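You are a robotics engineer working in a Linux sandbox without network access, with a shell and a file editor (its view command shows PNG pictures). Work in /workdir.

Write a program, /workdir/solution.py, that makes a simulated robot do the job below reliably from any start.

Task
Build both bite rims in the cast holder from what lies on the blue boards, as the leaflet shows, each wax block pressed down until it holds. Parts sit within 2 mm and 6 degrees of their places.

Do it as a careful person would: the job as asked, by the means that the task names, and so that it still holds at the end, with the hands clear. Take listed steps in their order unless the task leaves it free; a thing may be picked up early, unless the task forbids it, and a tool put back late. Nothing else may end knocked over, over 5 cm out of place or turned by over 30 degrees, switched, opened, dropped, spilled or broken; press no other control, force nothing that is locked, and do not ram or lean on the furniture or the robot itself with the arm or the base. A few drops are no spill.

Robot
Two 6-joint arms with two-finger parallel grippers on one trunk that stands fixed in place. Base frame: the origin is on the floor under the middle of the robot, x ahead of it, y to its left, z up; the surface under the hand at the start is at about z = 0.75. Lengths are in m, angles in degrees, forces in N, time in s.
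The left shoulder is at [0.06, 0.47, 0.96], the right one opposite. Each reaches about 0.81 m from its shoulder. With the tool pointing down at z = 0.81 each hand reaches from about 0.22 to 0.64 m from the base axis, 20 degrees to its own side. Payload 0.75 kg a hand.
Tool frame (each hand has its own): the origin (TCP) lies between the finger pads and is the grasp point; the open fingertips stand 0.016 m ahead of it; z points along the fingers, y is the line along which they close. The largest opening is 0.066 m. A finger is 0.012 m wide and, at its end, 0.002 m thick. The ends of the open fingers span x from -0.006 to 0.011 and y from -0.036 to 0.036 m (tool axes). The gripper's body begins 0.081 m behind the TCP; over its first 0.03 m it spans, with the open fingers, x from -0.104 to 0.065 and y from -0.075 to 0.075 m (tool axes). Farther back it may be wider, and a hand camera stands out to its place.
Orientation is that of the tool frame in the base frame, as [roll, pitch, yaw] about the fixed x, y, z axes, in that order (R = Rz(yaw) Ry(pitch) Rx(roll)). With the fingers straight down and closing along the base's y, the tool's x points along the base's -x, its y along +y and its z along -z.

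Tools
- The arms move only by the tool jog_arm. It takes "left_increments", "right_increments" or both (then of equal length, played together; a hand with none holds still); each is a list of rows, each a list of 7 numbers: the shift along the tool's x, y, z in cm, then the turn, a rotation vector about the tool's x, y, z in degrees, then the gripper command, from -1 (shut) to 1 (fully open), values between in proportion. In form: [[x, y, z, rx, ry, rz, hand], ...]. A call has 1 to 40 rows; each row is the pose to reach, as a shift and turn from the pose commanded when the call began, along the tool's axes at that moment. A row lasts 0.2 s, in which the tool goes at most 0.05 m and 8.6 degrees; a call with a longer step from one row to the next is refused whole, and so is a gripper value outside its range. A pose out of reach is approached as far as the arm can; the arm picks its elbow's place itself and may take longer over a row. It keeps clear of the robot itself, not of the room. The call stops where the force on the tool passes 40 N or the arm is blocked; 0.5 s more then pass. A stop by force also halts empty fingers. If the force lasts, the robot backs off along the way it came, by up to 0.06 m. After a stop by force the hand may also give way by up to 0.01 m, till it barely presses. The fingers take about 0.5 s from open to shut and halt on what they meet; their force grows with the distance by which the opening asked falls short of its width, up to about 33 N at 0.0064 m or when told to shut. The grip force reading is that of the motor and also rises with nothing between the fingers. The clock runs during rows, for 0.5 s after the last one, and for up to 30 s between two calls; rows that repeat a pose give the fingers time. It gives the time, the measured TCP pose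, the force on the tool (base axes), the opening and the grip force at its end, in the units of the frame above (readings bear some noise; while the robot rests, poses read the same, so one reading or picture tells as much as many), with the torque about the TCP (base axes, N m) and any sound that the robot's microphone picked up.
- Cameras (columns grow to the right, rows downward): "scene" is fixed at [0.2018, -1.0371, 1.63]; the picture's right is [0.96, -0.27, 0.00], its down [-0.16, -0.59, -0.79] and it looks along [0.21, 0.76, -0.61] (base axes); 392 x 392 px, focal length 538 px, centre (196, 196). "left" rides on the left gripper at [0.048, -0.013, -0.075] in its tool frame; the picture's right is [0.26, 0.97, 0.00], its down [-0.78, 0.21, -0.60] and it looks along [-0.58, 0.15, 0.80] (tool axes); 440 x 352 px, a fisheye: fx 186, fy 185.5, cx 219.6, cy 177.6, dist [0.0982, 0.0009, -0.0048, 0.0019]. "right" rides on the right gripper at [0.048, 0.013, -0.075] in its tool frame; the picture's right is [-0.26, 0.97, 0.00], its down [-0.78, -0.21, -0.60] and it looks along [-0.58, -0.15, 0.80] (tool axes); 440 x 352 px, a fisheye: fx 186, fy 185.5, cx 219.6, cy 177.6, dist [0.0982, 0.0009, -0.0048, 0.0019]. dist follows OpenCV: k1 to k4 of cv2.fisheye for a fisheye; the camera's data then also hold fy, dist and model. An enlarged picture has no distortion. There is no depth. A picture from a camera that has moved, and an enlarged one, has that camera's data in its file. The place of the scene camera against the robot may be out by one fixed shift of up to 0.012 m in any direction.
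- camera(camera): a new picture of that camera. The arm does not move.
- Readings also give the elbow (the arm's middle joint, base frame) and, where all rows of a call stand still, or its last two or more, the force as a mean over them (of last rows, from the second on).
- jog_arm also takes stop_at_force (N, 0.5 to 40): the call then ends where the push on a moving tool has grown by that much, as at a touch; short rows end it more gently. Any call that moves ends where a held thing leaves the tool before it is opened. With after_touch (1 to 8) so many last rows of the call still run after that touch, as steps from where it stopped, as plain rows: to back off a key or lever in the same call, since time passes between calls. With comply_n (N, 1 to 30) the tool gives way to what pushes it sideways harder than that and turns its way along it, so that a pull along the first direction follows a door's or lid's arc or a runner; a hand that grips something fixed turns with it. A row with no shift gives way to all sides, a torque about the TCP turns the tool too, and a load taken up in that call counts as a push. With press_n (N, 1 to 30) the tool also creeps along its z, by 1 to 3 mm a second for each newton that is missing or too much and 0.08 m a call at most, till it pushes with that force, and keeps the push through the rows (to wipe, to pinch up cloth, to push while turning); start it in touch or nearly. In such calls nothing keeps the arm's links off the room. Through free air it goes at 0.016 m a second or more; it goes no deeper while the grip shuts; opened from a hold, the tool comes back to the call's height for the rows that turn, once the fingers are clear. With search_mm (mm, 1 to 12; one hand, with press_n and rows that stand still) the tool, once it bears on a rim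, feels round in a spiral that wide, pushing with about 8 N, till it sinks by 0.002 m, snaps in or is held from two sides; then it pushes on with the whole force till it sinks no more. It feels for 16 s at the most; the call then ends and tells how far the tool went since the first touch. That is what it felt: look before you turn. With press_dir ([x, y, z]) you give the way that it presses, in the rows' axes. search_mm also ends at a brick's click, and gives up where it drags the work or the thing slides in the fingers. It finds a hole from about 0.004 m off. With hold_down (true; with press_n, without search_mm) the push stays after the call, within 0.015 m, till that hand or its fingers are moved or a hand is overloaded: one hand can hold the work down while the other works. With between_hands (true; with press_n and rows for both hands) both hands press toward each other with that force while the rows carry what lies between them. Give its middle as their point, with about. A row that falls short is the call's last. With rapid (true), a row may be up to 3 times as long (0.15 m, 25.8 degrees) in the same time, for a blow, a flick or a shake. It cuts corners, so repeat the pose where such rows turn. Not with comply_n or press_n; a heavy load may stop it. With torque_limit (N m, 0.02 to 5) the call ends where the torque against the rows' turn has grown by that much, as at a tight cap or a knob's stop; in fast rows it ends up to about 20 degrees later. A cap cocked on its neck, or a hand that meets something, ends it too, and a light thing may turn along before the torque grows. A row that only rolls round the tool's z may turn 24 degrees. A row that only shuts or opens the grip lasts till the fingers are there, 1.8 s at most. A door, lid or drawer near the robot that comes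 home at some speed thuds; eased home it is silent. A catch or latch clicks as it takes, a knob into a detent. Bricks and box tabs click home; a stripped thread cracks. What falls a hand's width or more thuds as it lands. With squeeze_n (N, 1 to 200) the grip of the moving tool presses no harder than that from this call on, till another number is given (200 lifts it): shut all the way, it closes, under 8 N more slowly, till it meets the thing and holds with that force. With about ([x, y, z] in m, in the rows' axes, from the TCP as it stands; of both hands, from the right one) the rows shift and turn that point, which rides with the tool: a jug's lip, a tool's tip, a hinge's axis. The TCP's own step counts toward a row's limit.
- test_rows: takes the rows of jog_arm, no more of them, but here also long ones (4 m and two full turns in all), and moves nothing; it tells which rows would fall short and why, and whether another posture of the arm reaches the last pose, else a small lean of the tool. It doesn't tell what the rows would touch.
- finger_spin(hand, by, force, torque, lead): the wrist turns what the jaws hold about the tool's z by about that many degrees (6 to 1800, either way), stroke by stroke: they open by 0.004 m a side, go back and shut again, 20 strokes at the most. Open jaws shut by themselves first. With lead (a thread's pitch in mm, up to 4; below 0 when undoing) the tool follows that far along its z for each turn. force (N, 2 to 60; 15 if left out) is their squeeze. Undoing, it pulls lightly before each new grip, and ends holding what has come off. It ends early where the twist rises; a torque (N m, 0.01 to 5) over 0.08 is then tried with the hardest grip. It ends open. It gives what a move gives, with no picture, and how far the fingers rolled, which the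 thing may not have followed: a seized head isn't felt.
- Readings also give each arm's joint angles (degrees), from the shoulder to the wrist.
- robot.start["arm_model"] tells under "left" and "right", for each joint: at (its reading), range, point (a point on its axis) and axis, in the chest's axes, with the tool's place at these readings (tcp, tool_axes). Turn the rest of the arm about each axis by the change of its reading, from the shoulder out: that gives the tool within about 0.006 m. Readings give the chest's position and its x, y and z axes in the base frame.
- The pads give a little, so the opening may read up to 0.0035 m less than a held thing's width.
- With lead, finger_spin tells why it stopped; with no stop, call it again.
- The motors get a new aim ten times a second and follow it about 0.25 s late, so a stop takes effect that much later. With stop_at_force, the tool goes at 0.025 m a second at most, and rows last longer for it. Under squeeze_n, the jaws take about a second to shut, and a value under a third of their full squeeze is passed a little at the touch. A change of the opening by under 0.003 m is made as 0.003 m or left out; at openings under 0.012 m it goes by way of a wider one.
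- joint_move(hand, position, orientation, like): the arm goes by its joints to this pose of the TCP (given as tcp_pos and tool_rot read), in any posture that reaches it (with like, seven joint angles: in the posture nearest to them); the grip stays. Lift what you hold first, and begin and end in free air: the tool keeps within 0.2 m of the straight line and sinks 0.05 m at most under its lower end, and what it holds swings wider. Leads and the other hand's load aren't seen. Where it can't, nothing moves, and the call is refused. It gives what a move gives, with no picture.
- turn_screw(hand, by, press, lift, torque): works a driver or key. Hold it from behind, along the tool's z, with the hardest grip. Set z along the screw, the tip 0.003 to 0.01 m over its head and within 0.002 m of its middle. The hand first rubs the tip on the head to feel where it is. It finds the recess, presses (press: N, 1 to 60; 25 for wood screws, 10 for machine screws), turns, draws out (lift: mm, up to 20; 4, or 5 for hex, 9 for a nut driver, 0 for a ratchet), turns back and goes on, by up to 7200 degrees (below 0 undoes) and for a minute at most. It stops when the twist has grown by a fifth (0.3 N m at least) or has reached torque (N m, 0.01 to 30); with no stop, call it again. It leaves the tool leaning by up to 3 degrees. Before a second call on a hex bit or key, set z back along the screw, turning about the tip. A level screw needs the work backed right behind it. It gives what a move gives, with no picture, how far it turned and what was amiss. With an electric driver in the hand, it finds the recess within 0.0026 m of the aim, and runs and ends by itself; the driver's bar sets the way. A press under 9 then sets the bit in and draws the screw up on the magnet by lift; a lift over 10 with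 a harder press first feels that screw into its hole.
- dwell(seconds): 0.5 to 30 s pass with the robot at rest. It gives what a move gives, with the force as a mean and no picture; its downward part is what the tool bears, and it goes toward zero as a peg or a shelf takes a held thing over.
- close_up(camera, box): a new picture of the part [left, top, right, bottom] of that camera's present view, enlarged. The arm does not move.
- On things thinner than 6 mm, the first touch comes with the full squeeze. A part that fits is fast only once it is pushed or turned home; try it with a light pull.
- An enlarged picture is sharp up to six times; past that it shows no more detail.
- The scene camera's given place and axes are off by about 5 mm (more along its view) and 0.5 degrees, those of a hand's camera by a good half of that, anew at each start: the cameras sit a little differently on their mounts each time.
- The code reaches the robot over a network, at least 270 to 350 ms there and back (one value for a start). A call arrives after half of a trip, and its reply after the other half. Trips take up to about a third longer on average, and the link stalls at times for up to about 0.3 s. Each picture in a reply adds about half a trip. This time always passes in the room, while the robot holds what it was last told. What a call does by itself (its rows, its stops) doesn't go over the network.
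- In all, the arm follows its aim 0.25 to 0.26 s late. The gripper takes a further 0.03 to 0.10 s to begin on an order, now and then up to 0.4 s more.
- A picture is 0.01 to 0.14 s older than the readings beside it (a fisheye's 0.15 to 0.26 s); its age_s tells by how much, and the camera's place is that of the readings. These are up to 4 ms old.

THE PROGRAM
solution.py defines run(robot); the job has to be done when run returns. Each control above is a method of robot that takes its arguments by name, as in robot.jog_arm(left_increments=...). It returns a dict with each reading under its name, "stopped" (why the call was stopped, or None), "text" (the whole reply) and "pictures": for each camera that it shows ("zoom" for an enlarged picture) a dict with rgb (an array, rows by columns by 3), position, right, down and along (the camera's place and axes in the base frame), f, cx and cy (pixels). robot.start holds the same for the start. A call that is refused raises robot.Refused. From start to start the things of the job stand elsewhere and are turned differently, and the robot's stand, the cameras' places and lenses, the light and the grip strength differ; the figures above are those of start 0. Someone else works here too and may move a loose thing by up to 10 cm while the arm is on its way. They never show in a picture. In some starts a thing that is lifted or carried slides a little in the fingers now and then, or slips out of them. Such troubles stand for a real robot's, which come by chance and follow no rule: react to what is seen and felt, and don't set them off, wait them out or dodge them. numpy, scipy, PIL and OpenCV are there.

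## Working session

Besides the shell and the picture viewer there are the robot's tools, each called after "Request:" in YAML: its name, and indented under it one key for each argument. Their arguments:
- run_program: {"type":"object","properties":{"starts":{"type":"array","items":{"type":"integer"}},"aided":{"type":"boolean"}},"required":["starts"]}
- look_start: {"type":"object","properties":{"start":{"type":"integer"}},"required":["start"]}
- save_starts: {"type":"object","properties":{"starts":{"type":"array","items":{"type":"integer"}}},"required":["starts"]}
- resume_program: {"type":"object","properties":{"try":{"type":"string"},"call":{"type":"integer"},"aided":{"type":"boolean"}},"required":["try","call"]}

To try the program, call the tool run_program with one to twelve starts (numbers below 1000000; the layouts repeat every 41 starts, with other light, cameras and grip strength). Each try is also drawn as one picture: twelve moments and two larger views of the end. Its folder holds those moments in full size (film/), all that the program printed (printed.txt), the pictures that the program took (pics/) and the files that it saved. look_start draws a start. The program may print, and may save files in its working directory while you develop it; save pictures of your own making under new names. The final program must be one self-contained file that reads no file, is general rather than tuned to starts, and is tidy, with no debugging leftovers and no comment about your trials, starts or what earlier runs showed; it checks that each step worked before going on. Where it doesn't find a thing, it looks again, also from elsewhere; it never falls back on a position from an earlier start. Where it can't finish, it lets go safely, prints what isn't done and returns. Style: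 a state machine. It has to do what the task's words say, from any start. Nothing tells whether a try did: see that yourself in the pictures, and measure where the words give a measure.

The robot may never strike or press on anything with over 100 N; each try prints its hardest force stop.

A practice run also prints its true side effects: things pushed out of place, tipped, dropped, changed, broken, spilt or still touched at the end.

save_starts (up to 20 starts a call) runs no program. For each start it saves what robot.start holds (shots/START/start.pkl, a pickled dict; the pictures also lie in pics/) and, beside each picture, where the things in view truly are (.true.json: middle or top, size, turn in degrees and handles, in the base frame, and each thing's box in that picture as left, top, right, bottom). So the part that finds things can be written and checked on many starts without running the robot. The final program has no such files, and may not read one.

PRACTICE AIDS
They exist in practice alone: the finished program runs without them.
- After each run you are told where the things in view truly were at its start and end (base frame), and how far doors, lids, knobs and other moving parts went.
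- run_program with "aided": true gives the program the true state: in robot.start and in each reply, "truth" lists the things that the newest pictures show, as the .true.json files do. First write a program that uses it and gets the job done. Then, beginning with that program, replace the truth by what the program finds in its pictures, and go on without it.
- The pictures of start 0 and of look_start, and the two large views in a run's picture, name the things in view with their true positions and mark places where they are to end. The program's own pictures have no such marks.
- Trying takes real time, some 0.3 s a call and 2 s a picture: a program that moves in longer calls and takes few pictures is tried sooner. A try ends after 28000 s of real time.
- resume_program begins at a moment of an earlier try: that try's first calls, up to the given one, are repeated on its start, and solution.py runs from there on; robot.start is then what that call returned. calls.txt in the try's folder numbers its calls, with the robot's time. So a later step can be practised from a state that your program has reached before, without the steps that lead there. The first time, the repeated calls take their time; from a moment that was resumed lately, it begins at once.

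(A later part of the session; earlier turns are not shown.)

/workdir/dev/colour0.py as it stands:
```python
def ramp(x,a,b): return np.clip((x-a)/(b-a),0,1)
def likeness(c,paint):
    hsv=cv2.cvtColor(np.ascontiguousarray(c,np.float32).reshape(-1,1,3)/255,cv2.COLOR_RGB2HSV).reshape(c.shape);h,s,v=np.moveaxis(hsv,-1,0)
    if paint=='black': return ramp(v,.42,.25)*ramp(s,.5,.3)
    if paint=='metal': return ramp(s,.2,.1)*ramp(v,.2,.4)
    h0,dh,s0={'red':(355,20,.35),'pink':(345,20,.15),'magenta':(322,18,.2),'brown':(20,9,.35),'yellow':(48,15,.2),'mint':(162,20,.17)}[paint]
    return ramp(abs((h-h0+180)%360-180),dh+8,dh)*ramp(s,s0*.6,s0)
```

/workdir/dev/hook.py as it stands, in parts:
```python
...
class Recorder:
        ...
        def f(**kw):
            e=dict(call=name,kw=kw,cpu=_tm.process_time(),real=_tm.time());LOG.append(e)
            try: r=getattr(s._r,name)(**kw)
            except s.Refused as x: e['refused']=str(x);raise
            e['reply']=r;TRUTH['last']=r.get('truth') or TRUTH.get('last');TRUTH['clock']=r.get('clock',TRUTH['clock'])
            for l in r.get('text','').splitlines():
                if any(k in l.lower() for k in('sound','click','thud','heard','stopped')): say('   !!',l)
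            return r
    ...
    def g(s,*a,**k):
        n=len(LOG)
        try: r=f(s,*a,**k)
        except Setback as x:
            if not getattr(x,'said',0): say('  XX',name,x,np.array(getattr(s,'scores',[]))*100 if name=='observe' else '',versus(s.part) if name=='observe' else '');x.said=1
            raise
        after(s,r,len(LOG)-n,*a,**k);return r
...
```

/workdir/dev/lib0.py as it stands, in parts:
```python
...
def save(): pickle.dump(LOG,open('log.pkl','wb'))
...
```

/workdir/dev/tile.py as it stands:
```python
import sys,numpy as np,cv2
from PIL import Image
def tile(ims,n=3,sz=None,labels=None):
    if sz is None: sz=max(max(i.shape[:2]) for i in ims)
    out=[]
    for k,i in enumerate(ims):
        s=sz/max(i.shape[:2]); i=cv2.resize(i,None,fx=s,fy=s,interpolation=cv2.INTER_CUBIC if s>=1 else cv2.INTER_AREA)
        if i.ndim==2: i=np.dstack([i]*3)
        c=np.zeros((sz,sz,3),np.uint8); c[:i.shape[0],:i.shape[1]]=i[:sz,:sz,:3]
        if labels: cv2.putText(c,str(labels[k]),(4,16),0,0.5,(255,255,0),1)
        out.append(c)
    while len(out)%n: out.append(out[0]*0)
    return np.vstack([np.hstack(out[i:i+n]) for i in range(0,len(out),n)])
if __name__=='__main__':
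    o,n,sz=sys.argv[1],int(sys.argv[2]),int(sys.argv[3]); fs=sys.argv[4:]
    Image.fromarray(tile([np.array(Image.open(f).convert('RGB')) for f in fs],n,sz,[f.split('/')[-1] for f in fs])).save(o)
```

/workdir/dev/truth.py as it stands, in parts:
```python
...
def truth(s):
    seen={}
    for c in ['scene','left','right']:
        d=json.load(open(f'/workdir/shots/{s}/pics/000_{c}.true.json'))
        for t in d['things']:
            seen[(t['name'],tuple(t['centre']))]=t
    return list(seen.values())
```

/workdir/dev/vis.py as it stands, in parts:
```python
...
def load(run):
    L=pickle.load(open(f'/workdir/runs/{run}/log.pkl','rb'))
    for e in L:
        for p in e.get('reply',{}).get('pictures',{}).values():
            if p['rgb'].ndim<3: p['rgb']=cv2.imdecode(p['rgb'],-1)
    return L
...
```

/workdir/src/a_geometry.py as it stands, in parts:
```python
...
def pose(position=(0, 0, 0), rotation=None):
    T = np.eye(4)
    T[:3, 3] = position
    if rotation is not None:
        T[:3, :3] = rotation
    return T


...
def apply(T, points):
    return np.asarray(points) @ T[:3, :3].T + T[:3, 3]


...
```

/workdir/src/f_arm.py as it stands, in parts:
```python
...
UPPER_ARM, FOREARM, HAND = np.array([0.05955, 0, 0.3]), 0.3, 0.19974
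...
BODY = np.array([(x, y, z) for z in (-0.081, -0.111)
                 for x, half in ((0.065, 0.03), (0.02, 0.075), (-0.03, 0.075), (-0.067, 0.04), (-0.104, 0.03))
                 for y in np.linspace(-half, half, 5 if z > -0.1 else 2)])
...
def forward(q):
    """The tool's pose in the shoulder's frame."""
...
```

```bash
cd /workdir/dev; cat build.sh hook.py vis.py plantest.py; echo ------; cat shapefit.py shapeopt.py data.py
```

```text
#!/bin/sh
cd /workdir; cat src/*.py $@ > solution.py; python -m py_compile solution.py

# ---- development only
import pickle as _pk, time as _tm, traceback as _tb
np.set_printoptions(precision=1,suppress=True,linewidth=200,sign=' ',floatmode='fixed')
LOG=[];TRUTH={'clock':0};NOTES=[]
TRUENAME={'mint cast':'mint upper jaw cast','yellow cast':'yellow lower jaw cast','curved block':'curved wax block','cast holder':'twin cast holder'}
class Recorder:
    def __init__(s,robot):
        s._r=robot;s.start=robot.start;s.Refused=robot.Refused;LOG.append(dict(call='start',reply=robot.start));TRUTH['last']=robot.start.get('truth')
    def __getattr__(s,name):
        def f(**kw):
            e=dict(call=name,kw=kw,cpu=_tm.process_time(),real=_tm.time());LOG.append(e)
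            try: r=getattr(s._r,name)(**kw)
            except s.Refused as x: e['refused']=str(x);raise
            e['reply']=r;TRUTH['last']=r.get('truth') or TRUTH.get('last');TRUTH['clock']=r.get('clock',TRUTH['clock'])
            for l in r.get('text','').splitlines():
                if any(k in l.lower() for k in('sound','click','thud','heard','stopped')): say('   !!',l)
            return r
        return f
_out=open('trace.txt','w')
def say(*a): print('%4d %4d'%(len(LOG)-1,TRUTH['clock']),*a,file=_out,flush=True)
def truth_of(part):
    n=TRUENAME.get(part.name) or ('straight %s wax block'%part.name.split()[1] if part.symmetric else part.name)
    c=[t for t in TRUTH.get('last') or [] if t['name']==n]
    return min(c,key=lambda t:np.linalg.norm(np.array(t['centre'])-apply(part.T,part.shape.middle))) if c else None
def versus(part):
    t=truth_of(part) if part.T is not None else None
    if not t: return ''
    P=part.corners();m=180 if part.symmetric else 360
    return 'err%s yaw%5.1f tilt %.1f/%.1f'%((apply(part.T,part.shape.middle)-t['centre'])*1e3,(yaw_of(part.T)-t['yaw']+m/2)%m-m/2,tilt_of(part.T),t['tilt'])
def _wrap(cls,name,after):
    f=getattr(cls,name)
    def g(s,*a,**k):
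        n=len(LOG)
        try: r=f(s,*a,**k)
        except Setback as x:
            if not getattr(x,'said',0): say('  XX',name,x,np.array(getattr(s,'scores',[]))*100 if name=='observe' else '',versus(s.part) if name=='observe' else '');x.said=1
            raise
        after(s,r,len(LOG)-n,*a,**k);return r
    g.__name__=name;setattr(cls,name,g)
def _miss(b,p): return min((gap_between(np.eye(4),inv(b.place_of(p))@T,p.shape.middle) for T in p.twins(p.T)),key=lambda g:abs(g[3:]).sum())
def _obs(s,r,n,doubt,widths=None,at_holder=False,**k):
    b=s.bench
    say('    obs',(np.array(s.scores)*100).astype(int),versus(s.part),*(('miss',_miss(b,s.part),'H',versus(b.holder)[:20]) if at_holder else ()),*(('held',gap_between(np.eye(4),s.held@s.grip.T,TIP)) if s.held is not None and not at_holder else ()))
    A=(b.holder,*b.parts);NOTES.append(dict(n=len(LOG)-1,part=b.parts.index(s.part),T=[None if p.T is None else p.T.copy() for p in A],built=[p.offset is not None or p is b.holder for p in A],side=s.arm.side,errors=s.arm.errors.copy(),held=s.held,at_holder=at_holder))
_wrap(Job,'observe',_obs)
_wrap(Arm,'settle',lambda s,r,n,T,point=TIP,*a,**k:n and say('    settle',n,'calls',gap_between(T,s.tool(),point)))
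_wrap(Arm,'grip',lambda s,r,n,o:say('    grip %.1f -> %.1f'%(o*1e3,s.width*1e3)))
_wrap(Arm,'press',lambda s,r,n,*a,**k:say('    press',n-1,[e['reply'].get(s.side+'_mean force') for e in LOG[-n:]][-2]))
_wrap(Route,'best_hold',lambda s,r,n,present:r!=present and say('  hold',s.part.name,r[0].side,'w %.0f'%(r[1].width*1e3),'lean %.0f'%np.degrees(np.arcsin(-(s.part.T@r[1].T)[2,0])),'q',r[0].joints(s.part.T@r[1].T)))
_wrap(Route,'best_stage',lambda s,r,n,*a,**k:r is not None and say('  stage',r[:3,3]*1e3,'%.0f %.0f'%(yaw_of(r),tilt_of(r))))
_wrap(Job,'calibrate',lambda s,r,n:say('calibrated',s.misfits,versus(s.bench.holder)))
def _sv(s,r,n):
    for p in s.bench.parts: say('  found',p.name,None if p.T is None else p.middle()*1e3,' '.join('%.2f@%d,%d'%(v,*apply(T,p.shape.middle)[:2]*1e3) for v,sh,T in s.finds if sh is p.shape))
_wrap(Job,'survey',_sv)
for _n in('choose','approach','grasp','align','lower','press'): _wrap(Job,_n,lambda *a:0)
for _n in('search','recover','set_down','release'): _wrap(Job,_n,lambda s,r,n,*a,_n=_n:say('done',_n,s.part and s.part.name,s.part.middle()*1e3 if s.part and s.part.T is not None else None))
_run=run
def run(robot):
    try: _run(Recorder(robot))
    except Exception: _tb.print_exc()
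    finally:
        for e in LOG:
            for p in e.get('reply',{}).get('pictures',{}).values(): p['rgb']=cv2.imencode('.png',np.asarray(p['rgb']))[1]
        _pk.dump(LOG,open('log.pkl','wb'));_pk.dump(NOTES,open('notes.pkl','wb'));print('calls',len(LOG),'cpu %.0f'%_tm.process_time())
import sys,pickle,time,glob,os; sys.path.insert(0,'/workdir/dev')
from PIL import Image
from tile import tile
for f in sorted(glob.glob('/workdir/src/*.py')): exec(compile(open(f).read(),f,'exec'))
if 'likeness' not in globals(): exec(open('/workdir/dev/colour0.py').read())
np.set_printoptions(precision=2,suppress=True,linewidth=200)
def u8(rgb,g=.8): return np.clip(255*(np.maximum(rgb,0)/255)**g,0,255).astype('u1')
def draw(pic,bodies,S=1,crop=None,text=None):
    im=cv2.resize(u8(pic.rgb),None,fx=S,fy=S,interpolation=cv2.INTER_CUBIC)
    tri=np.concatenate([apply(b.T,b.shape.triangles) for b in bodies]);U=[]
    for b in bodies:
        o=Outline(b,tri,[pic])
        if len(o.index)<4: continue
        o.scan([pic],1*MM);sure=o.misses(.3*MM)[1];uv=(pic.project(o.points)+.5)*S-.5
        if not b.fixed: U.append(uv)
        for p,s in zip(uv,sure): cv2.circle(im,tuple((p*16).astype(int)),int(10*S**.7),(0,255,0) if s>.5 else (255,255,0) if b.fixed else (255,0,255),-1,cv2.LINE_AA,4)
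    if crop and U:
        U=np.concatenate(U);c=(U.min(0)+U.max(0))/2;h=max(np.ptp(U,axis=0).max()*.6,30);im=cv2.getRectSubPix(im,(int(2*h),int(2*h)),tuple(map(float,c)))
    return im
def show(ims,n=4,sz=440,labels=None,out='/workdir/view/a.png'): Image.fromarray(tile(ims,n,sz,labels)).save(out)
def load(run):
    L=pickle.load(open(f'/workdir/runs/{run}/log.pkl','rb'))
    for e in L:
        for p in e.get('reply',{}).get('pictures',{}).values():
            if p['rgb'].ndim<3: p['rgb']=cv2.imdecode(p['rgb'],-1)
    return L
def true_pose(t,shape): 
    T=pose(t['centre'],rot(2,t['yaw']));return T@pose(-shape.middle)
class Rb:
    def __init__(s,L): s.start=L[0]['reply']
def replay(L):
    """yields (entry, arm) with the arm's readings up to date"""
    arms={s:Arm(Rb(L),s) for s in('left','right')}
    for e in L[1:]:
        if 'reply' not in e: continue
        if 'left_tcp_pos' in e['reply']:
            for a in arms.values(): a.read(e['reply'])
        yield e,arms
S11=[0,1,2,3,4,5,7,8,10,12,14,16]
SHAPES={'mint upper jaw cast':cast_shape('mint',False),'yellow lower jaw cast':cast_shape('yellow',True),'upper baseplate':baseplate_shape('magenta',True),'lower baseplate':baseplate_shape('brown',False),'curved wax block':curved_shape(),'straight red wax block':bar_shape('red',24),'straight pink wax block':bar_shape('pink',29)}
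PAINT={k:v.paint[0] for k,v in SHAPES.items()}
def mask_of(pic,body,erode=0):
    m=np.zeros(pic.rgb.shape[:2],'u1');P=apply(body.T,body.shape.triangles)
    if (unit(P)[...,2]<.3).any() and pic.dist is None: P=P[(unit(P)[...,2]>.3).all(1)]
    for t in pic.project(P): cv2.fillConvexPoly(m,np.round(np.clip(t,-2000,2000)*16).astype(np.int32),1,8,4)
    if erode>0: m=cv2.erode(m,np.ones((2*erode+1,)*2))
    if erode<0: m=cv2.dilate(m,np.ones((1-2*erode,)*2))
    return m>0
def notes(run): return pickle.load(open(f'/workdir/runs/{run}/notes.pkl','rb'))
def shot(L,n): return list(L[n]['reply']['pictures'].values())[0]
def scene(L,N,n,which=None):
    """pictures and bodies of the observation that ended at call n"""
    note=[x for x in N if x['n']==n][0];a=Arm(Rb(L),note['side']);a.errors=note['errors']
    k=n
    while L[k]['call'] in('camera','close_up'): k-=1
    a.read(L[k]['reply']);pics=[Picture(shot(L,i),a.gain,a.camera()) for i in range(k+1,n+1)]
    h=Part('cast holder',HOLDER);P=[h,*leaflet(h)]
    for p,T in zip(P,note['T']): p.T=T
    return a,pics,P,note
from vis import *
from truth import truth
TRUENAME={'mint cast':'mint upper jaw cast','yellow cast':'yellow lower jaw cast','curved block':'curved wax block','cast holder':'twin cast holder'}
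SIDE=int(os.environ.get('SIDE',90))
class R0:
    def __init__(s,n): s.start=pickle.load(open(f'/workdir/shots/{n}/start.pkl','rb'))
def world(s):
    j=Job(R0(s));tr=truth(s);used=[]
    for p in(j.bench.holder,*j.bench.parts):
        n=TRUENAME.get(p.name) or ('straight %s wax block'%p.name.split()[1] if p.symmetric else p.name)
        t=[t for t in tr if t['name']==n and t not in used][0];used.append(t);p.T=true_pose(t,p.shape)
        if t['tilt']>60: p.T=p.T@pose(p.shape.middle,rot(1,SIDE))@pose(-p.shape.middle)
    f=j.bench.floor;f.weight[:]=1;f.votes[0]=(f.cells[...,0]<max(t['centre'][0] for t in tr if 'rim board' in t['name'])+.11)
    for t in tr:
        if 'rim board' in t['name']:
            m=(abs((f.cells-t['centre'][:2])@rot(2,t['yaw'])[:2,:2])<[.1,.095]).all(-1);f.votes[1][m]=1;f.votes[0][m]=0
    for p in(j.bench.holder,*j.bench.parts):
        m=p.shape.touches(apply(inv(p.T),np.dstack([f.cells,np.full(f.SIZE,.74)])[...,None,:]))[...,0];f.votes[:,m]=0
    f.update();return j
if __name__=='__main__':
  for s in map(int,sys.argv[1:]):
    j=world(s);o='';t0=time.time()
    for p in j.bench.parts:
        o+=' |'
        try:
            for k in range(4):
                R=Route(j.arms,j.bench,p);a,g=R.best_hold(None);pc=R.costs([(a,g)],p.T,12*MM)[0];st=R.best_stage((a,g))
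                o+=' %s%d:%d'%(a.side[0],g.width*1e3,round(np.degrees(np.arcsin(-(p.T@g.T)[2,0]))))+('(%.0f)'%pc if pc>4 else '')
                if st is None: c=R.seat_costs([(a,g)]);o+=' e%d c%.0f'%(a.joints(p.twins(j.bench.place_of(p))[c.argmin()]@g.T)[2],c.min());break
                p.T=st;p.stagings+=1
        except Setback: o+=' X'
        p.offset=p.seat;p.T=p.base.T@p.offset
    print(s,o,'%.0fs'%(time.time()-t0))
------
from vis import *
D=pickle.load(open('/tmp/obs.pkl','rb'))
def prep(d):
    pic=Picture(d['shot'],d['gain'],d['camera']);f=Body(fingers_shape(round(d['width']/MM)),inv(d['lens']),fixed=True)
    return pic,f
def level_pose(d,shape):
    T=d['note']['T'][d['note']['part']+1];t=d['truth'];m=apply(T,shape.middle)
    R=rot(2,t['yaw'])
    if 'straight' in t['name']: R=rot(2,math.degrees(math.atan2(T[1,1],T[0,1]))-90)@rot(1,90 if 45<t['tilt']<135 else 0)
    return pose([m[0],m[1],t['centre'][2]],R)@pose(-shape.middle)
def lying(name,tilts=(0,90,180)):
    return [d for d in D if d['truth']['name']==name and d['truth']['tilt'] in tilts and d['note']['held'] is None and not d['note']['at_holder']]
def room_doubt(T,shape,shift,turn):
    """covariance, in the part's frame, of a spread given in the room's axes about the part's middle"""
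    A=adjoint(inv(T)@pose(apply(T,shape.middle)));return A@within(shift,turn)@A.T
def lfit(d,shape,sz=1.,st=.4,widths=(2,1,.5,.3,.3),P=None):
    pic,f=P or prep(d);T=level_pose(d,shape);b=Body(shape,inv(pic.T)@T)
    o=fit([pic],[b,f],[Link(None,b,b.T,room_doubt(T,shape,[4,4,sz],[st,st,6]))],widths)
    return pic,f,b,o
if __name__=='__main__':
    name=sys.argv[1];ds=lying(name);print(len(ds));ims=[];lab=[]
    def obl(d): 
        T=level_pose(d,SHAPES[name]);return math.degrees(math.acos(unit(d['camera'][:3,3]-T[:3,3])[2]))
    ds.sort(key=obl);ds=[ds[int(i)] for i in np.linspace(0,len(ds)-1,6)]
    for d in ds:
        pic,f,b,o=lfit(d,SHAPES[name],.3,.2);ims.append(draw(pic,[b,f],2,crop=True));lab.append('%s %d obl %.0f %.2f'%(d['run'][4:],d['n'],obl(d),b.score))
    show(ims,3,600,lab)
from shapefit import *
import shapefit,vis
from scipy.optimize import minimize
def curved(p):
    vis.LEG,vis.ARCH_DEPTH,vis.ARCH_ORIGIN=p[0],p[1],p[2]
    profile = mirrored([(p[3]-p[6], 0), (p[3], p[7]), (p[3], 12-p[5]), (p[3]-p[4], 12)])
    s=Shape().loft(swept(profile, WHOLE_ARCH, legs=False), "red", crease=25)
    low=(s.ends[:,:,2].max(1)<11.9*MM)&(abs(s.ends[:,0,2]-s.ends[:,1,2])<1e-6);s.sharp[low]=False
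    return s.done()
def bar(p,paint='red',length=24):
    o=mirrored([(p[0],length/2+p[1]),(p[0],-length/2-p[1])])
    return Shape().loft([level(inset(o,p[2]),0),level(o,p[3]),level(o,p[4]-p[3]),level(inset(o,p[2]),p[4])],paint,25).done()
if __name__=='__main__':
    which=sys.argv[1]
    name,make,p0={'curved':('curved wax block',curved,[19.7,20.9,.5,5,.8,1,.8,1]),'red':('straight red wax block',bar,[5,0,.8,.9,12]),'pink':('straight pink wax block',lambda p:bar(p,'pink',29),[5,0,.8,.9,12])}[which]
    ds=lying(name);by={}
    for d in ds: by.setdefault(d['run'],[]).append(d)
    ds=[v[int(i)] for v in by.values() for i in np.linspace(0,len(v)-1,min(len(v),4))];PP=[prep(d) for d in ds];print(len(ds))
    def ev(p):
        sh=make(p);S=[];Z=[]
        for d,P in zip(ds,PP):
            pic,f,b,o=lfit(d,sh,1.5,.5,(1.5,.7,.3),P);o=o[0];m,s,v=o.misses(.3*MM)
            w=o.length*s;S.append((b.score,math.sqrt(w@m**2/w.sum())*1e3));Z.append((apply(pic.T@b.T,sh.middle)[2]-d['truth']['centre'][2])*1e3)
        return np.mean(S,0),np.mean(Z),np.std(Z)
    def cost(p):
        (s,r),z,sz=ev(p);return -s+r+.01*z*z
    p=np.array(p0,float);print(p,ev(p))
    for step in(.2,.1):
      for it in range(2):
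        for i in range(len(p)):
            e=np.eye(len(p))[i]*step;c=[cost(p-e),cost(p),cost(p+e)];den=c[0]-2*c[1]+c[2]
            p=p+e*(np.clip((c[0]-c[2])/(2*den),-1.5,1.5) if den>0 else (1 if c[2]<c[0] else -1))
        print(p,ev(p),flush=True)
"""Collects every observation of the runs into one file."""
from slips import *
out=[]
for run in sys.argv[2:]:
    L=load(run);N=notes(run)
    for note in N:
        n=note['n'];a,pics,P,_=scene(L,N,n);p=P[note['part']+1];t=truth_of(L,n,p)
        H=[x for x in L[n]['reply'].get('truth') or [] if x['name']=='twin cast holder']
        if t: out.append(dict(run=run,n=n,note=note,shot=shot(L,n),gain=a.gain,camera=a.camera(),tool=a.tool(),lens=a.lens(),width=a.width,truth=t,all=L[n]['reply']['truth']))
pickle.dump(out,open(sys.argv[1],'wb'));print(len(out))
print({d['truth']['name']:d['truth']['size'] for d in out})
```

```bash
cd /workdir/dev; cat calls.py aims.py look.py slips.py body.py; ls ../runs; ls ../runs/* | head -40; ls /tmp/obs.pkl; df -h /workdir | tail -1
```

```text
from vis import *
run,a,b=sys.argv[1],int(sys.argv[2]),int(sys.argv[3])
L=load(run)
np.set_printoptions(precision=1,suppress=True,linewidth=220,sign=' ',floatmode='fixed')
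for n in range(a,min(b+1,len(L))):
    e=L[n]
    if e['call']!='jog_arm': print(n,e['call'],e.get('refused',''));continue
    side='left' if 'left_increments' in e['kw'] else 'right'
    if 'reply' not in e: print(n,'refused',e['refused'][:80]);continue
    r=e['reply'];rows=np.array(e['kw'][side+'_increments'])
    extra=[l for l in r['text'].splitlines() if not l.startswith(('left','right','clock','chest','time'))]
    print(n,side[0],len(rows),'p',np.array(r[side+'_tcp_pos'])*1e3,'q',np.array(r[side+'_joint angles']),'F',np.array(r[side+'_contact_force']),'w %.1f'%(r[side+'_grip_width']*1e3),str(extra)[:int(sys.argv[4]) if len(sys.argv)>4 else 0])
from vis import *
import re
np.set_printoptions(precision=1,suppress=True,linewidth=220,sign=' ',floatmode='fixed')
def aims(L):
    aim={}
    for n,(e) in enumerate(L):
        if n==0: arms={s:Arm(Rb(L),s) for s in('left','right')};continue
        if 'reply' not in e or 'left_tcp_pos' not in e['reply']: continue
        if e['call']=='joint_move':
            s=e['kw']['hand'];r,p,y=e['kw']['orientation'];aim[s]=pose(e['kw']['position'],rot(2,y)@rot(1,p)@rot(0,r))
        for a in arms.values(): a.read(e['reply'])
        if e['call']=='jog_arm':
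            s='left' if 'left_increments' in e['kw'] else 'right';rows=np.array(e['kw'][s+'_increments'])
            poses=[aim[s]@untwist(r[:6]*spread(10,1)) for r in rows]
            aim[s]=arms[s].measured if e['reply']['stopped'] else poses[-1]
            yield n,e,arms[s],poses
if __name__=='__main__':
    L=pickle.load(open(f'/workdir/runs/{sys.argv[1]}/log.pkl','rb'))
    for p in L[0]['reply']['pictures'].values(): p['rgb']=cv2.imdecode(p['rgb'],-1)
    for n,e,a,poses in aims(L):
        if int(sys.argv[2])<=n<=int(sys.argv[3]):
            c=inverse(inv(a.shoulder)@poses[-1]);msg=[l for l in e['reply']['text'].splitlines() if 'out of reach' in l]
            print(n,a.side[0],len(poses),'q',a.q,'cmd-q-sag',c-a.q-a.sag(a.q),msg[0][50:] if msg else '')
from vis import *
ims=[];lab=[];sz=int(sys.argv[1]);cols=int(sys.argv[2])
for spec in sys.argv[3:]:
    run,ns=spec.split(':');run=run if '_' in run else '015_start'+run
    L=load(run);N=notes(run)
    for n in map(int,ns.split(',')):
        a,pics,P,note=scene(L,N,n);p=P[note['part']+1];pic=pics[-1];eye=inv(pic.T)
        bodies=[Body(p.shape,eye@p.T),a.fingers()]+[Body(q.shape,eye@q.T,fixed=True) for q in P if q is not p and q.T is not None and np.linalg.norm(q.middle()-p.middle())<.1]
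        ims.append(draw(pic,bodies,1.5,crop=True));lab.append(f"{run[4:]} {n}")
show(ims,cols,sz,lab)
from vis import *
TN={'mint cast':'mint upper jaw cast','yellow cast':'yellow lower jaw cast','curved block':'curved wax block'}
def truth_of(L,n,p):
    name=TN.get(p.name) or ('straight %s wax block'%p.name.split()[1] if p.symmetric else p.name)
    c=[t for t in L[n]['reply'].get('truth') or [] if t['name']==name]
    return min(c,key=lambda t:np.linalg.norm(np.array(t['centre'])-p.middle())) if c else None
if __name__=='__main__':
  np.set_printoptions(precision=1,suppress=True,linewidth=220,sign=' ',floatmode='fixed')
  for s in (1,2,3,4,5,7,10,14,16):
    run=f'015_start{s}';L=load(run);N=notes(run);last=None;cnt=0
    for note in N:
        if note['held'] is None: last=None;continue
        n=note['n']
        if last and any(e['call']=='jog_arm' and list(e['kw'].values())[0][-1][-1]>-.99 for e in L[last[0]:n]): last=None
        a,pics,P,_=scene(L,N,n);p=P[note['part']+1];t=truth_of(L,n,p)
        if not t: continue
        rel=apply(inv(a.tool()),t['centre'])*1e3;cnt+=1
        if last and np.linalg.norm(rel-last[1])>2.6: print(s,last[0],n,p.name,rel-last[1],'tilt',t['tilt'],'%.0f'%tilt_of(p.T))
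        last=(n,rel)
    print(s,'n',cnt)
from aims import *
bad=[];good=[];lim=[]
for s in (1,2,3,4,5,7,10,11,14,16):
    L=pickle.load(open(f'/workdir/runs/015_start{s}/log.pkl','rb'))
    for p in L[0]['reply']['pictures'].values(): p['rgb']=cv2.imdecode(p['rgb'],-1)
    for n,e,a,poses in aims(L):
        msg=[l for l in e['reply']['text'].splitlines() if 'out of reach' in l]
        def feat(T):
            T=T.copy();w=T[:3,3]-HAND*T[:3,2];q=inverse(inv(a.shoulder)@T);m=np.array([1,a.sign,1])
            return np.r_[w*m*1e3,T[:3,3]*m*1e3,q*[a.sign,1,1,a.sign,1,a.sign],s,n]
        if msg:
            k=int(re.search(r'row (\d+)',msg[0]).group(1))
            (bad if 'body' in msg[0] else lim).append(feat(poses[k-1]))
            if 'body' not in msg[0]: print(s,n,msg[0][50:],lim[-1])
            good+=[feat(T) for T in poses[:k-1]]
        elif not e['reply']['stopped']: good+=[feat(T) for T in poses]
bad,good=np.array(bad),np.array(good);np.savez('body.npz',bad=bad,good=good)
last=None
for b in bad:
    if last is None or abs(b-last)[:3].max()>12: print(b);last=b
002_start1
003_start2
004_start2
005_start2
006_start16
006_start8
007_start0
007_start1
007_start3
008_start12
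008_start14
008_start15
009_start0
009_start13
010_start13
011_start0
011_start1
011_start10
011_start12
011_start14
011_start16
011_start2
011_start3
011_start4
011_start5
011_start7
011_start8
012_start13
013_start13
014_start13
015_start0
015_start1
015_start10
015_start11
015_start14
015_start16
015_start2
015_start3
015_start4
015_start5
015_start7
015_start8
../runs/002_start1:
pics

../runs/003_start2:
calls.txt
film
film.png
pics
printed.txt
solution.py

../runs/004_start2:
calls.txt
film
film.png
leaf.pkl
pics
printed.txt
solution.py

../runs/005_start2:
calls.txt
film
film.png
log.pkl
pics
printed.txt
solution.py

../runs/006_start16:
calls.txt
film
film.png
log.pkl
pics
printed.txt
solution.py

../runs/006_start8:
calls.txt
/tmp/obs.pkl
/dev/vda        252G  3.9G   78G   5% /
```

```bash
cd /workdir/dev; export OMP_NUM_THREADS=1; cat truth.py | head -30; python - <<'E'
from vis import *
from truth import truth
for s in range(20):
    tr=truth(s)
    print(s,' | '.join('%s %d,%d,%d'%(t['name'][:10],*(np.array(t['centre'])*1e3)) for t in tr if not any(k in t['name'] for k in('wax block','baseplate','jaw cast'))))
print([(t['name'],t['size']) for t in truth(0)])
E
python - <<'E'
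from PIL import Image
im=[Image.open(f'/workdir/shots/{s}/pics/'+[f for f in __import__('os').listdir(f'/workdir/shots/{s}/pics') if 'scene' in f and f.endswith('png')][0]).convert('RGB').resize((600,600),Image.LANCZOS) for s in (0,7,8)]
o=Image.new('RGB',(1800,600))
for i,x in enumerate(im): o.paste(x,(600*i,0))
o.save('/workdir/view/a.png')
E
```

```text
import json
def truth(s):
    seen={}
    for c in ['scene','left','right']:
        d=json.load(open(f'/workdir/shots/{s}/pics/000_{c}.true.json'))
        for t in d['things']:
            seen[(t['name'],tuple(t['centre']))]=t
    return list(seen.values())
0 twin cast  395,-41,758 | right bite 412,-271,754 | left bite  421,174,754 | yellow not 742,-432,1027 | white plas 755,-414,1067 | brass flam 577,92,756 | black phon 763,-280,829
1 twin cast  524,6,758 | right bite 409,-238,754 | left bite  406,257,754 | brass flam 577,192,756
2 twin cast  406,120,758 | right bite 434,-124,754 | brass flam 527,292,756 | left bite  348,375,754 | plaster mi 633,341,755 | green mixi 580,460,788 | kitchen sc 544,575,769
3 twin cast  522,-46,758 | left bite  396,211,754 | right bite 411,-272,754 | brass flam 577,142,756 | plaster mi 683,191,755 | green mixi 630,310,788
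4 twin cast  546,-86,758 | left bite  426,149,754 | right bite 415,-300,754 | brass flam 577,92,756 | green mixi 630,260,788 | plaster mi 683,141,755
5 twin cast  590,75,758 | right bite 472,-157,754 | left bite  462,286,754
6 twin cast  535,-6,758 | left bite  418,239,754 | right bite 408,-232,754 | brass flam 577,192,756 | green mixi 630,360,788 | plaster mi 683,241,755 | kitchen sc 594,475,769
7 twin cast  418,129,758 | right bite 304,-112,754 | left bite  315,350,754 | yellow not 642,-232,1027 | brass flam 477,292,756 | black phon 663,-80,829 | white plas 655,-214,1067
8 twin cast  475,18,758 | left bite  415,250,754 | brass flam 577,192,756 | green mixi 630,360,788 | right bite 414,-200,754 | plaster mi 683,241,755 | top bench  549,350,636
9 twin cast  522,54,758 | left bite  415,300,754 | brass flam 577,242,756 | right bite 430,-200,754 | plaster mi 683,291,755 | green mixi 630,410,788
10 twin cast  485,-13,758 | left bite  421,204,754 | brass flam 577,142,756 | right bite 405,-247,754 | green mixi 630,310,788 | kitchen sc 594,425,769 | plaster mi 683,191,755
11 twin cast  503,58,758 | left bite  398,304,754 | brass flam 577,242,756 | green mixi 630,410,788 | right bite 391,-149,754 | plaster mi 683,291,755 | kitchen sc 594,525,769
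12 twin cast  507,27,758 | left bite  415,250,754 | right bite 515,-215,754 | brass flam 577,192,756
13 twin cast  370,173,758 | left bite  367,345,754 | right bite 369,-117,754 | brass flam 527,292,756 | green mixi 580,460,788 | plaster mi 633,341,755 | kitchen sc 544,575,769
14 twin cast  542,60,758 | left bite  443,323,754 | brass flam 577,242,756 | right bite 463,-146,754 | plaster mi 683,291,755 | green mixi 630,410,788
15 twin cast  543,28,758 | left bite  434,275,754 | right bite 395,-199,754 | brass flam 577,192,756 | green mixi 630,360,788 | plaster mi 683,241,755 | kitchen sc 594,475,769
16 twin cast  443,8,758 | green mixi 580,360,788 | left bite  365,250,754 | brass flam 527,192,756 | kitchen sc 544,475,769 | right bite 368,-240,754 | plaster mi 633,241,755
17 twin cast  438,38,758 | right bite 402,-188,754 | left bite  431,258,754 | brass flam 577,192,756 | green mixi 630,360,788 | plaster mi 683,241,755
18 twin cast  399,-30,758 | left bite  416,190,754 | brass flam 577,142,756 | plaster mi 683,191,755 | green mixi 630,310,788 | right bite 453,-251,754 | top bench  549,300,636
19 twin cast  569,-33,758 | right bite 465,-259,754 | left bite  465,200,754
[('twin cast holder', [0.176, 0.086, 0.016]), ('mint upper jaw cast', [0.058, 0.057, 0.023]), ('upper baseplate', [0.056, 0.055, 0.01]), ('yellow lower jaw cast', [0.058, 0.057, 0.032]), ('lower baseplate', [0.056, 0.045, 0.01]), ('curved wax block', [0.049, 0.026, 0.012]), ('straight red wax block', [0.01, 0.024, 0.012]), ('straight red wax block', [0.01, 0.024, 0.012]), ('straight pink wax block', [0.01, 0.029, 0.012]), ('straight pink wax block', [0.01, 0.029, 0.012]), ('right bite rim board', [0.2, 0.19, 0.008]), ('left bite rim board', [0.2, 0.19, 0.008]), ('yellow note', [0.084, 0.058, 0.005]), ('white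 plastic dish', [0.094, 0.092, 0.016]), ('brass flame snuffer', [0.114, 0.017, 0.018]), ('black phone', [0.076, 0.164, 0.01])]
```

View /workdir/view/a.png

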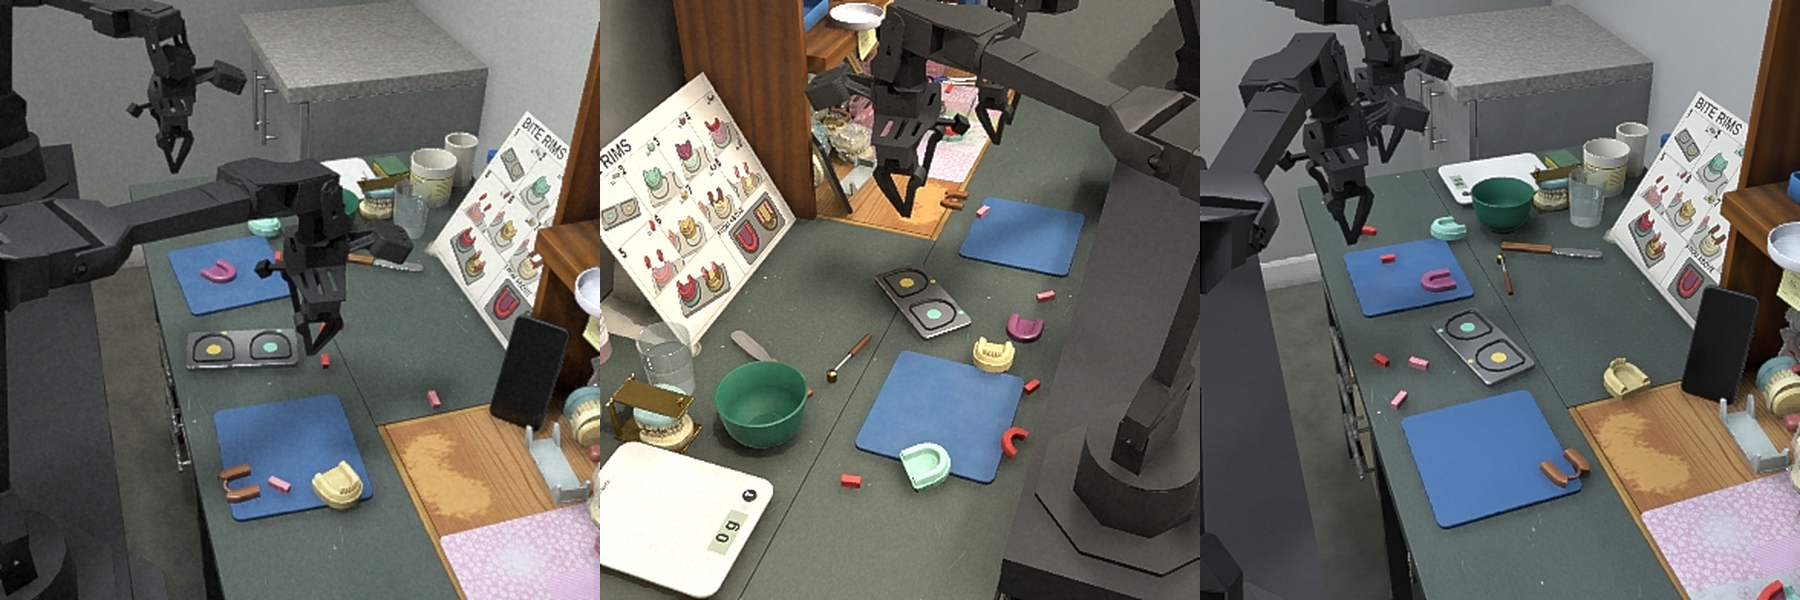

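```bash
cd /workdir/dev; export OMP_NUM_THREADS=1; python - <<'E'
from vis import *
np.set_printoptions(precision=0,suppress=True,linewidth=200)
d=np.load('body.npz');bad,good=d['bad'],d['good']
def feats(r):
    q=r[6:12];T=pose([.06,.47,.96])@forward(q)
    B=apply(T,BODY);w=T[:3,3]-HAND*T[:3,2]
    cam=apply(T,[.09,0,-.09])
    return [B[:,0].min()*1e3,w[0]*1e3,np.hypot(*(w[:2]-[.06,.47]))*1e3,np.hypot(*(B[:,:2]-[.06,.47]).T).min()*1e3,B[B[:,0].argmin(),2]*1e3]
last=None
print('wrist tcp q start n | hullminx wristx wrist-r hull-r z')
for b in bad:
    if last is None or abs(b-last)[:3].max()>12: print(b,np.array(feats(b)));last=b
G=np.array([feats(g) for g in good[::3]]);g=good[::3]
for k,name in enumerate(['hullminx','wristx','wrist-r','hull-r']):
    i=np.argsort(G[:,k])[:200:40];print(name)
    for j in i: print('   ',g[j],G[j])
E
```

```text
wrist tcp q start n | hullminx wristx wrist-r hull-r z
[202. 206. 964. 338. 213. 818. -62.  19. 132.  81.  39.  44.   1. 231.] [185. 202. 300. 257. 827.]
[224. 213. 974. 341. 216. 812. -58.  17. 131.  71.  32.  60.   1. 301.] [191. 224. 305. 261. 841.]
[225. 213. 958. 338. 221. 793. -57.  20. 131.  73.  31.  59.   1. 303.] [189. 225. 305. 256. 824.]
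[223. 213. 942. 339. 211. 779. -58.  23. 131.  82.  30.  48.   1. 305.] [190. 223. 304. 262. 809.]
[221. 215. 923. 334. 213. 758. -58.  27. 131.  88.  28.  41.   1. 316.] [185. 221. 302. 258. 790.]
[213. 219. 966. 340. 218. 811. -59.  18. 133.  81.  33.  50.   1. 333.] [189. 213. 294. 255. 831.]
[227. 220. 958. 335. 225. 790. -56.  20. 132.  72.  29.  59.   1. 339.] [187. 227. 300. 250. 826.]
[228. 218. 945. 340. 212. 779. -56.  23. 131.  82.  27.  48.   1. 341.] [191. 228. 303. 262. 814.]
[228. 220. 928. 336. 213. 759. -56.  26. 131.  87.  25.  42.   1. 352.] [188. 228. 301. 259. 798.]
[212. 218. 965. 338. 217. 810. -59.  18. 133.  81.  33.  50.   1. 369.] [187. 211. 294. 254. 830.]
[224. 213. 957. 337. 220. 793. -57.  20. 131.  73.  31.  59.   1. 373.] [188. 224. 305. 256. 824.]
[221. 213. 939. 338. 211. 777. -58.  24. 131.  84.  30.  46.   1. 375.] [188. 221. 303. 261. 806.]
[221. 215. 925. 326. 212. 755. -58.  26. 131.  84.  26.  45.   1. 386.] [179. 220. 301. 254. 794.]
[211. 217. 966. 337. 216. 810. -59.  18. 133.  80.  33.  51.   1. 403.] [186. 211. 295. 255. 831.]
[223. 212. 973. 340. 215. 810. -58.  18. 131.  71.  32.  61.   1. 405.] [190. 223. 306. 260. 839.]
[227. 216. 943. 340. 214. 778. -57.  23. 131.  81.  28.  49.   1. 409.] [191. 227. 304. 260. 811.]
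[220. 215. 921. 334. 212. 757. -58.  27. 131.  88.  28.  41.   1. 420.] [184. 220. 301. 257. 789.]
[212. 217. 965. 339. 217. 811. -59.  18. 133.  81.  33.  50.   1. 437.] [187. 212. 295. 255. 830.]
[225. 211. 958. 338. 219. 793. -57.  20. 130.  71.  32.  60.   1. 441.] [189. 225. 307. 257. 825.]
[231. 210. 945. 344. 213. 780. -57.  23. 129.  77.  29.  54.   1. 443.] [195. 231. 311. 265. 812.]
[220. 214. 921. 334. 212. 757. -58.  27. 131.  87.  29.  41.   1. 454.] [184. 220. 302. 257. 789.]
[212. 217. 966. 339. 216. 811. -59.  18. 133.  80.  33.  51.   1. 471.] [187. 212. 295. 256. 831.]
[221. 213. 939. 339. 212. 778. -58.  24. 131.  83.  30.  46.   1. 477.] [189. 221. 304. 261. 806.]
[219. 215. 921. 333. 212. 757. -58.  27. 131.  88.  28.  40.   1. 488.] [183. 219. 301. 257. 789.]
[213. 217. 966. 339. 216. 812. -59.  18. 133.  80.  33.  51.   1. 505.] [188. 213. 295. 255. 831.]
[232. 209. 945. 346. 209. 782. -57.  23. 129.  78.  29.  52.   1. 511.] [197. 231. 312. 268. 813.]
[227. 219. 925. 336. 216. 758. -56.  26. 131.  86.  27.  44.   1. 522.] [187. 227. 301. 256. 794.]
[213. 217. 966. 339. 216. 811. -59.  18. 133.  80.  33.  51.   1. 539.] [188. 213. 296. 256. 831.]
[226. 210. 959. 340. 216. 796. -58.  20. 130.  72.  32.  59.   1. 543.] [191. 226. 309. 260. 826.]
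[231. 209. 945. 345. 209. 781. -57.  23. 129.  78.  29.  52.   1. 545.] [197. 231. 312. 268. 813.]
[227. 219. 925. 335. 216. 758. -56.  26. 131.  86.  26.  44.   1. 556.] [187. 227. 301. 256. 795.]
[ 199.  -12.  833.  354.  102.  780.  -74.   62.   74.   65.   92. -138.    4.  581.] [220. 199. 502. 400. 791.]
[ 187.  -17.  796.  349.   99.  777.  -75.   68.   69.   71.  100. -141.    4.  583.] [214. 187. 503. 399. 767.]
[ 192.  -17.  772.  353.  100.  756.  -75.   72.   66.   71.  100. -140.    4.  593.] [218. 192. 505. 401. 745.]
[ 171.  285. 1010.  223.  372.  838.  -59.   -1.  148.   34.   54.   -3.    7.  195.] [119. 171. 215. 127. 917.]
[170. 294. 971. 223. 374. 796. -58.   7. 151.  41.  42. -14.   7. 197.] [119. 170. 207. 122. 875.]
[168. 296. 952. 217. 376. 775. -58.  12. 152.  43.  37. -16.   7. 210.] [115. 168. 205. 118. 858.]
[200. 351. 979. 206. 365. 779. -40.   2. 156.  11.  23. -65.   7. 231.] [132. 200. 183. 113. 889.]
[206. 302. 960. 220. 380. 777. -49.  12. 148.  29.  39.   6.   7. 255.] [135. 206. 222. 132. 877.]
[105. 275. 976. 206. 358. 825. -77.   5. 153.  46.  54.  46.   7. 273.] [ 58. 105. 200.  99. 853.]
[ 287.  352. 1013.  209.  394.  834.  -28.    4.  140.    0.   63.    7.    7.  334.] [176. 287. 256. 144. 937.]
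[278. 358. 992. 205. 397. 810. -27.   7. 143.   0.  55.   6.   7. 336.] [170. 278. 245. 136. 912.]
[259. 369. 982. 207. 396. 791. -27.   6. 148.   0.  43.   6.   7. 338.] [160. 259. 223. 125. 889.]
[ 279.  357. 1002.  191.  405.  829.  -27.    5.  143.    1.   63.    6.    7.  348.] [164. 279. 246. 130. 933.]
[ 266.  349. 1017.  209.  396.  832.  -30.    0.  143.    4.   58.    1.    7.  366.] [165. 266. 239. 134. 930.]
[257. 347. 991. 206. 396. 805. -32.   5. 146.   5.  50.  -2.   7. 368.] [159. 257. 233. 129. 902.]
[247. 344. 978. 204. 394. 789. -34.   8. 147.   7.  44.  -5.   7. 370.] [153. 247. 226. 126. 884.]
[254. 345. 993. 205. 397. 807. -33.   5. 146.   6.  50.  -3.   7. 380.] [156. 254. 230. 128. 903.]
[245. 346. 961. 201. 395. 773. -34.  11. 148.   8.  39.  -6.   7. 381.] [150. 245. 223. 123. 868.]
[255. 346. 994. 207. 395. 806. -33.   5. 146.   6.  50.  -3.   7. 391.] [158. 255. 231. 130. 902.]
hullminx
    [ 103.  273. 1000.  206.  356.  850.  -78.   -1.  152.   43.   59.   52.    7.  282.] [ 57. 103. 201. 100. 877.]
    [ 167.  292. 1051.  222.  393.  887.  -59.  -11.  147.   32.   67.    4.    7.  222.] [117. 167. 207. 116. 961.]
    [ 221.  296. 1061.  219.  373.  877.  -47.   -8.  141.   16.   66.   21.    7.  273.] [142. 221. 237. 139. 953.]
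    [260.  -9. 982. 280. -20. 783. -67.  46.  73.   5.  56. 127.   2. 420.] [161. 260. 519. 442. 883.]
    [ 268.   -3. 1003.  284.  -20.  805.  -66.   43.   73.    3.   57.  136.    2.  312.] [168. 268. 517. 433. 905.]
wristx
    [ 103.  273. 1000.  206.  356.  850.  -78.   -1.  152.   43.   59.   52.    7.  282.] [ 57. 103. 201. 100. 877.]
    [ 167.  168.  889.  341.  160.  791.  -71.   35.  126.  100.   55. -160.    3.  252.] [211. 167. 321. 291. 790.]
    [ 179.  279. 1037.  213.  373.  864.  -58.   -6.  145.   26.   63.   33.    7.  300.] [115. 179. 225. 120. 944.]
    [ 189.  281. 1042.  214.  373.  867.  -56.   -6.  144.   24.   64.   30.    7.  273.] [122. 189. 229. 126. 946.]
    [ 199.  172.  988.  360.  177.  870.  -65.   18.  125.   82.   49. -132.    3.  434.] [232. 199. 329. 296. 883.]
wrist-r
    [209. 350. 993. 211. 362. 793. -39.  -1. 154.   6.  29. -58.   7. 229.] [140. 209. 192. 122. 904.]
    [ 148.  268. 1005.  209.  375.  848.  -66.    0.  148.   34.   62.   40.    7.  293.] [ 95. 148. 220. 111. 875.]
    [264. 366. 981. 211. 394. 791. -27.   7. 147.   0.  44.   6.   7. 355.] [165. 264. 229. 131. 888.]
    [ 292.  472. 1205.  299.  467. 1005.    1.  -23.  124.   -2.   77.    2.    4.  276.] [ 230.  292.  232.  172. 1114.]
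    [ 294.  470. 1208.  302.  470. 1009.   -0.  -23.  123.    0.   78.    0.   16.   21.] [ 232.  294.  234.  174. 1117.]
hull-r
    [105. 275. 988. 206. 358. 838. -77.   2. 152.  45.  57.  49.   7. 291.] [ 58. 105. 200.  99. 864.]
    [ 185.  274. 1012.  210.  385.  848.  -58.    1.  145.   27.   63.   29.    7.  293.] [117. 185. 233. 119. 923.]
    [ 224.  342. 1001.  216.  362.  802.  -38.   -0.  150.    5.   35.  -55.    7.  243.] [149. 224. 208. 132. 887.]
    [ 255.  345. 1050.  215.  364.  856.  -33.   -7.  143.   -2.   57.  -40.    7.  227.] [164. 255. 232. 140. 950.]
    [278. 329. 993. 215. 396. 816. -33.   8. 140.   7.  59.  -4.   7. 293.] [175. 278. 260. 148. 914.]
```

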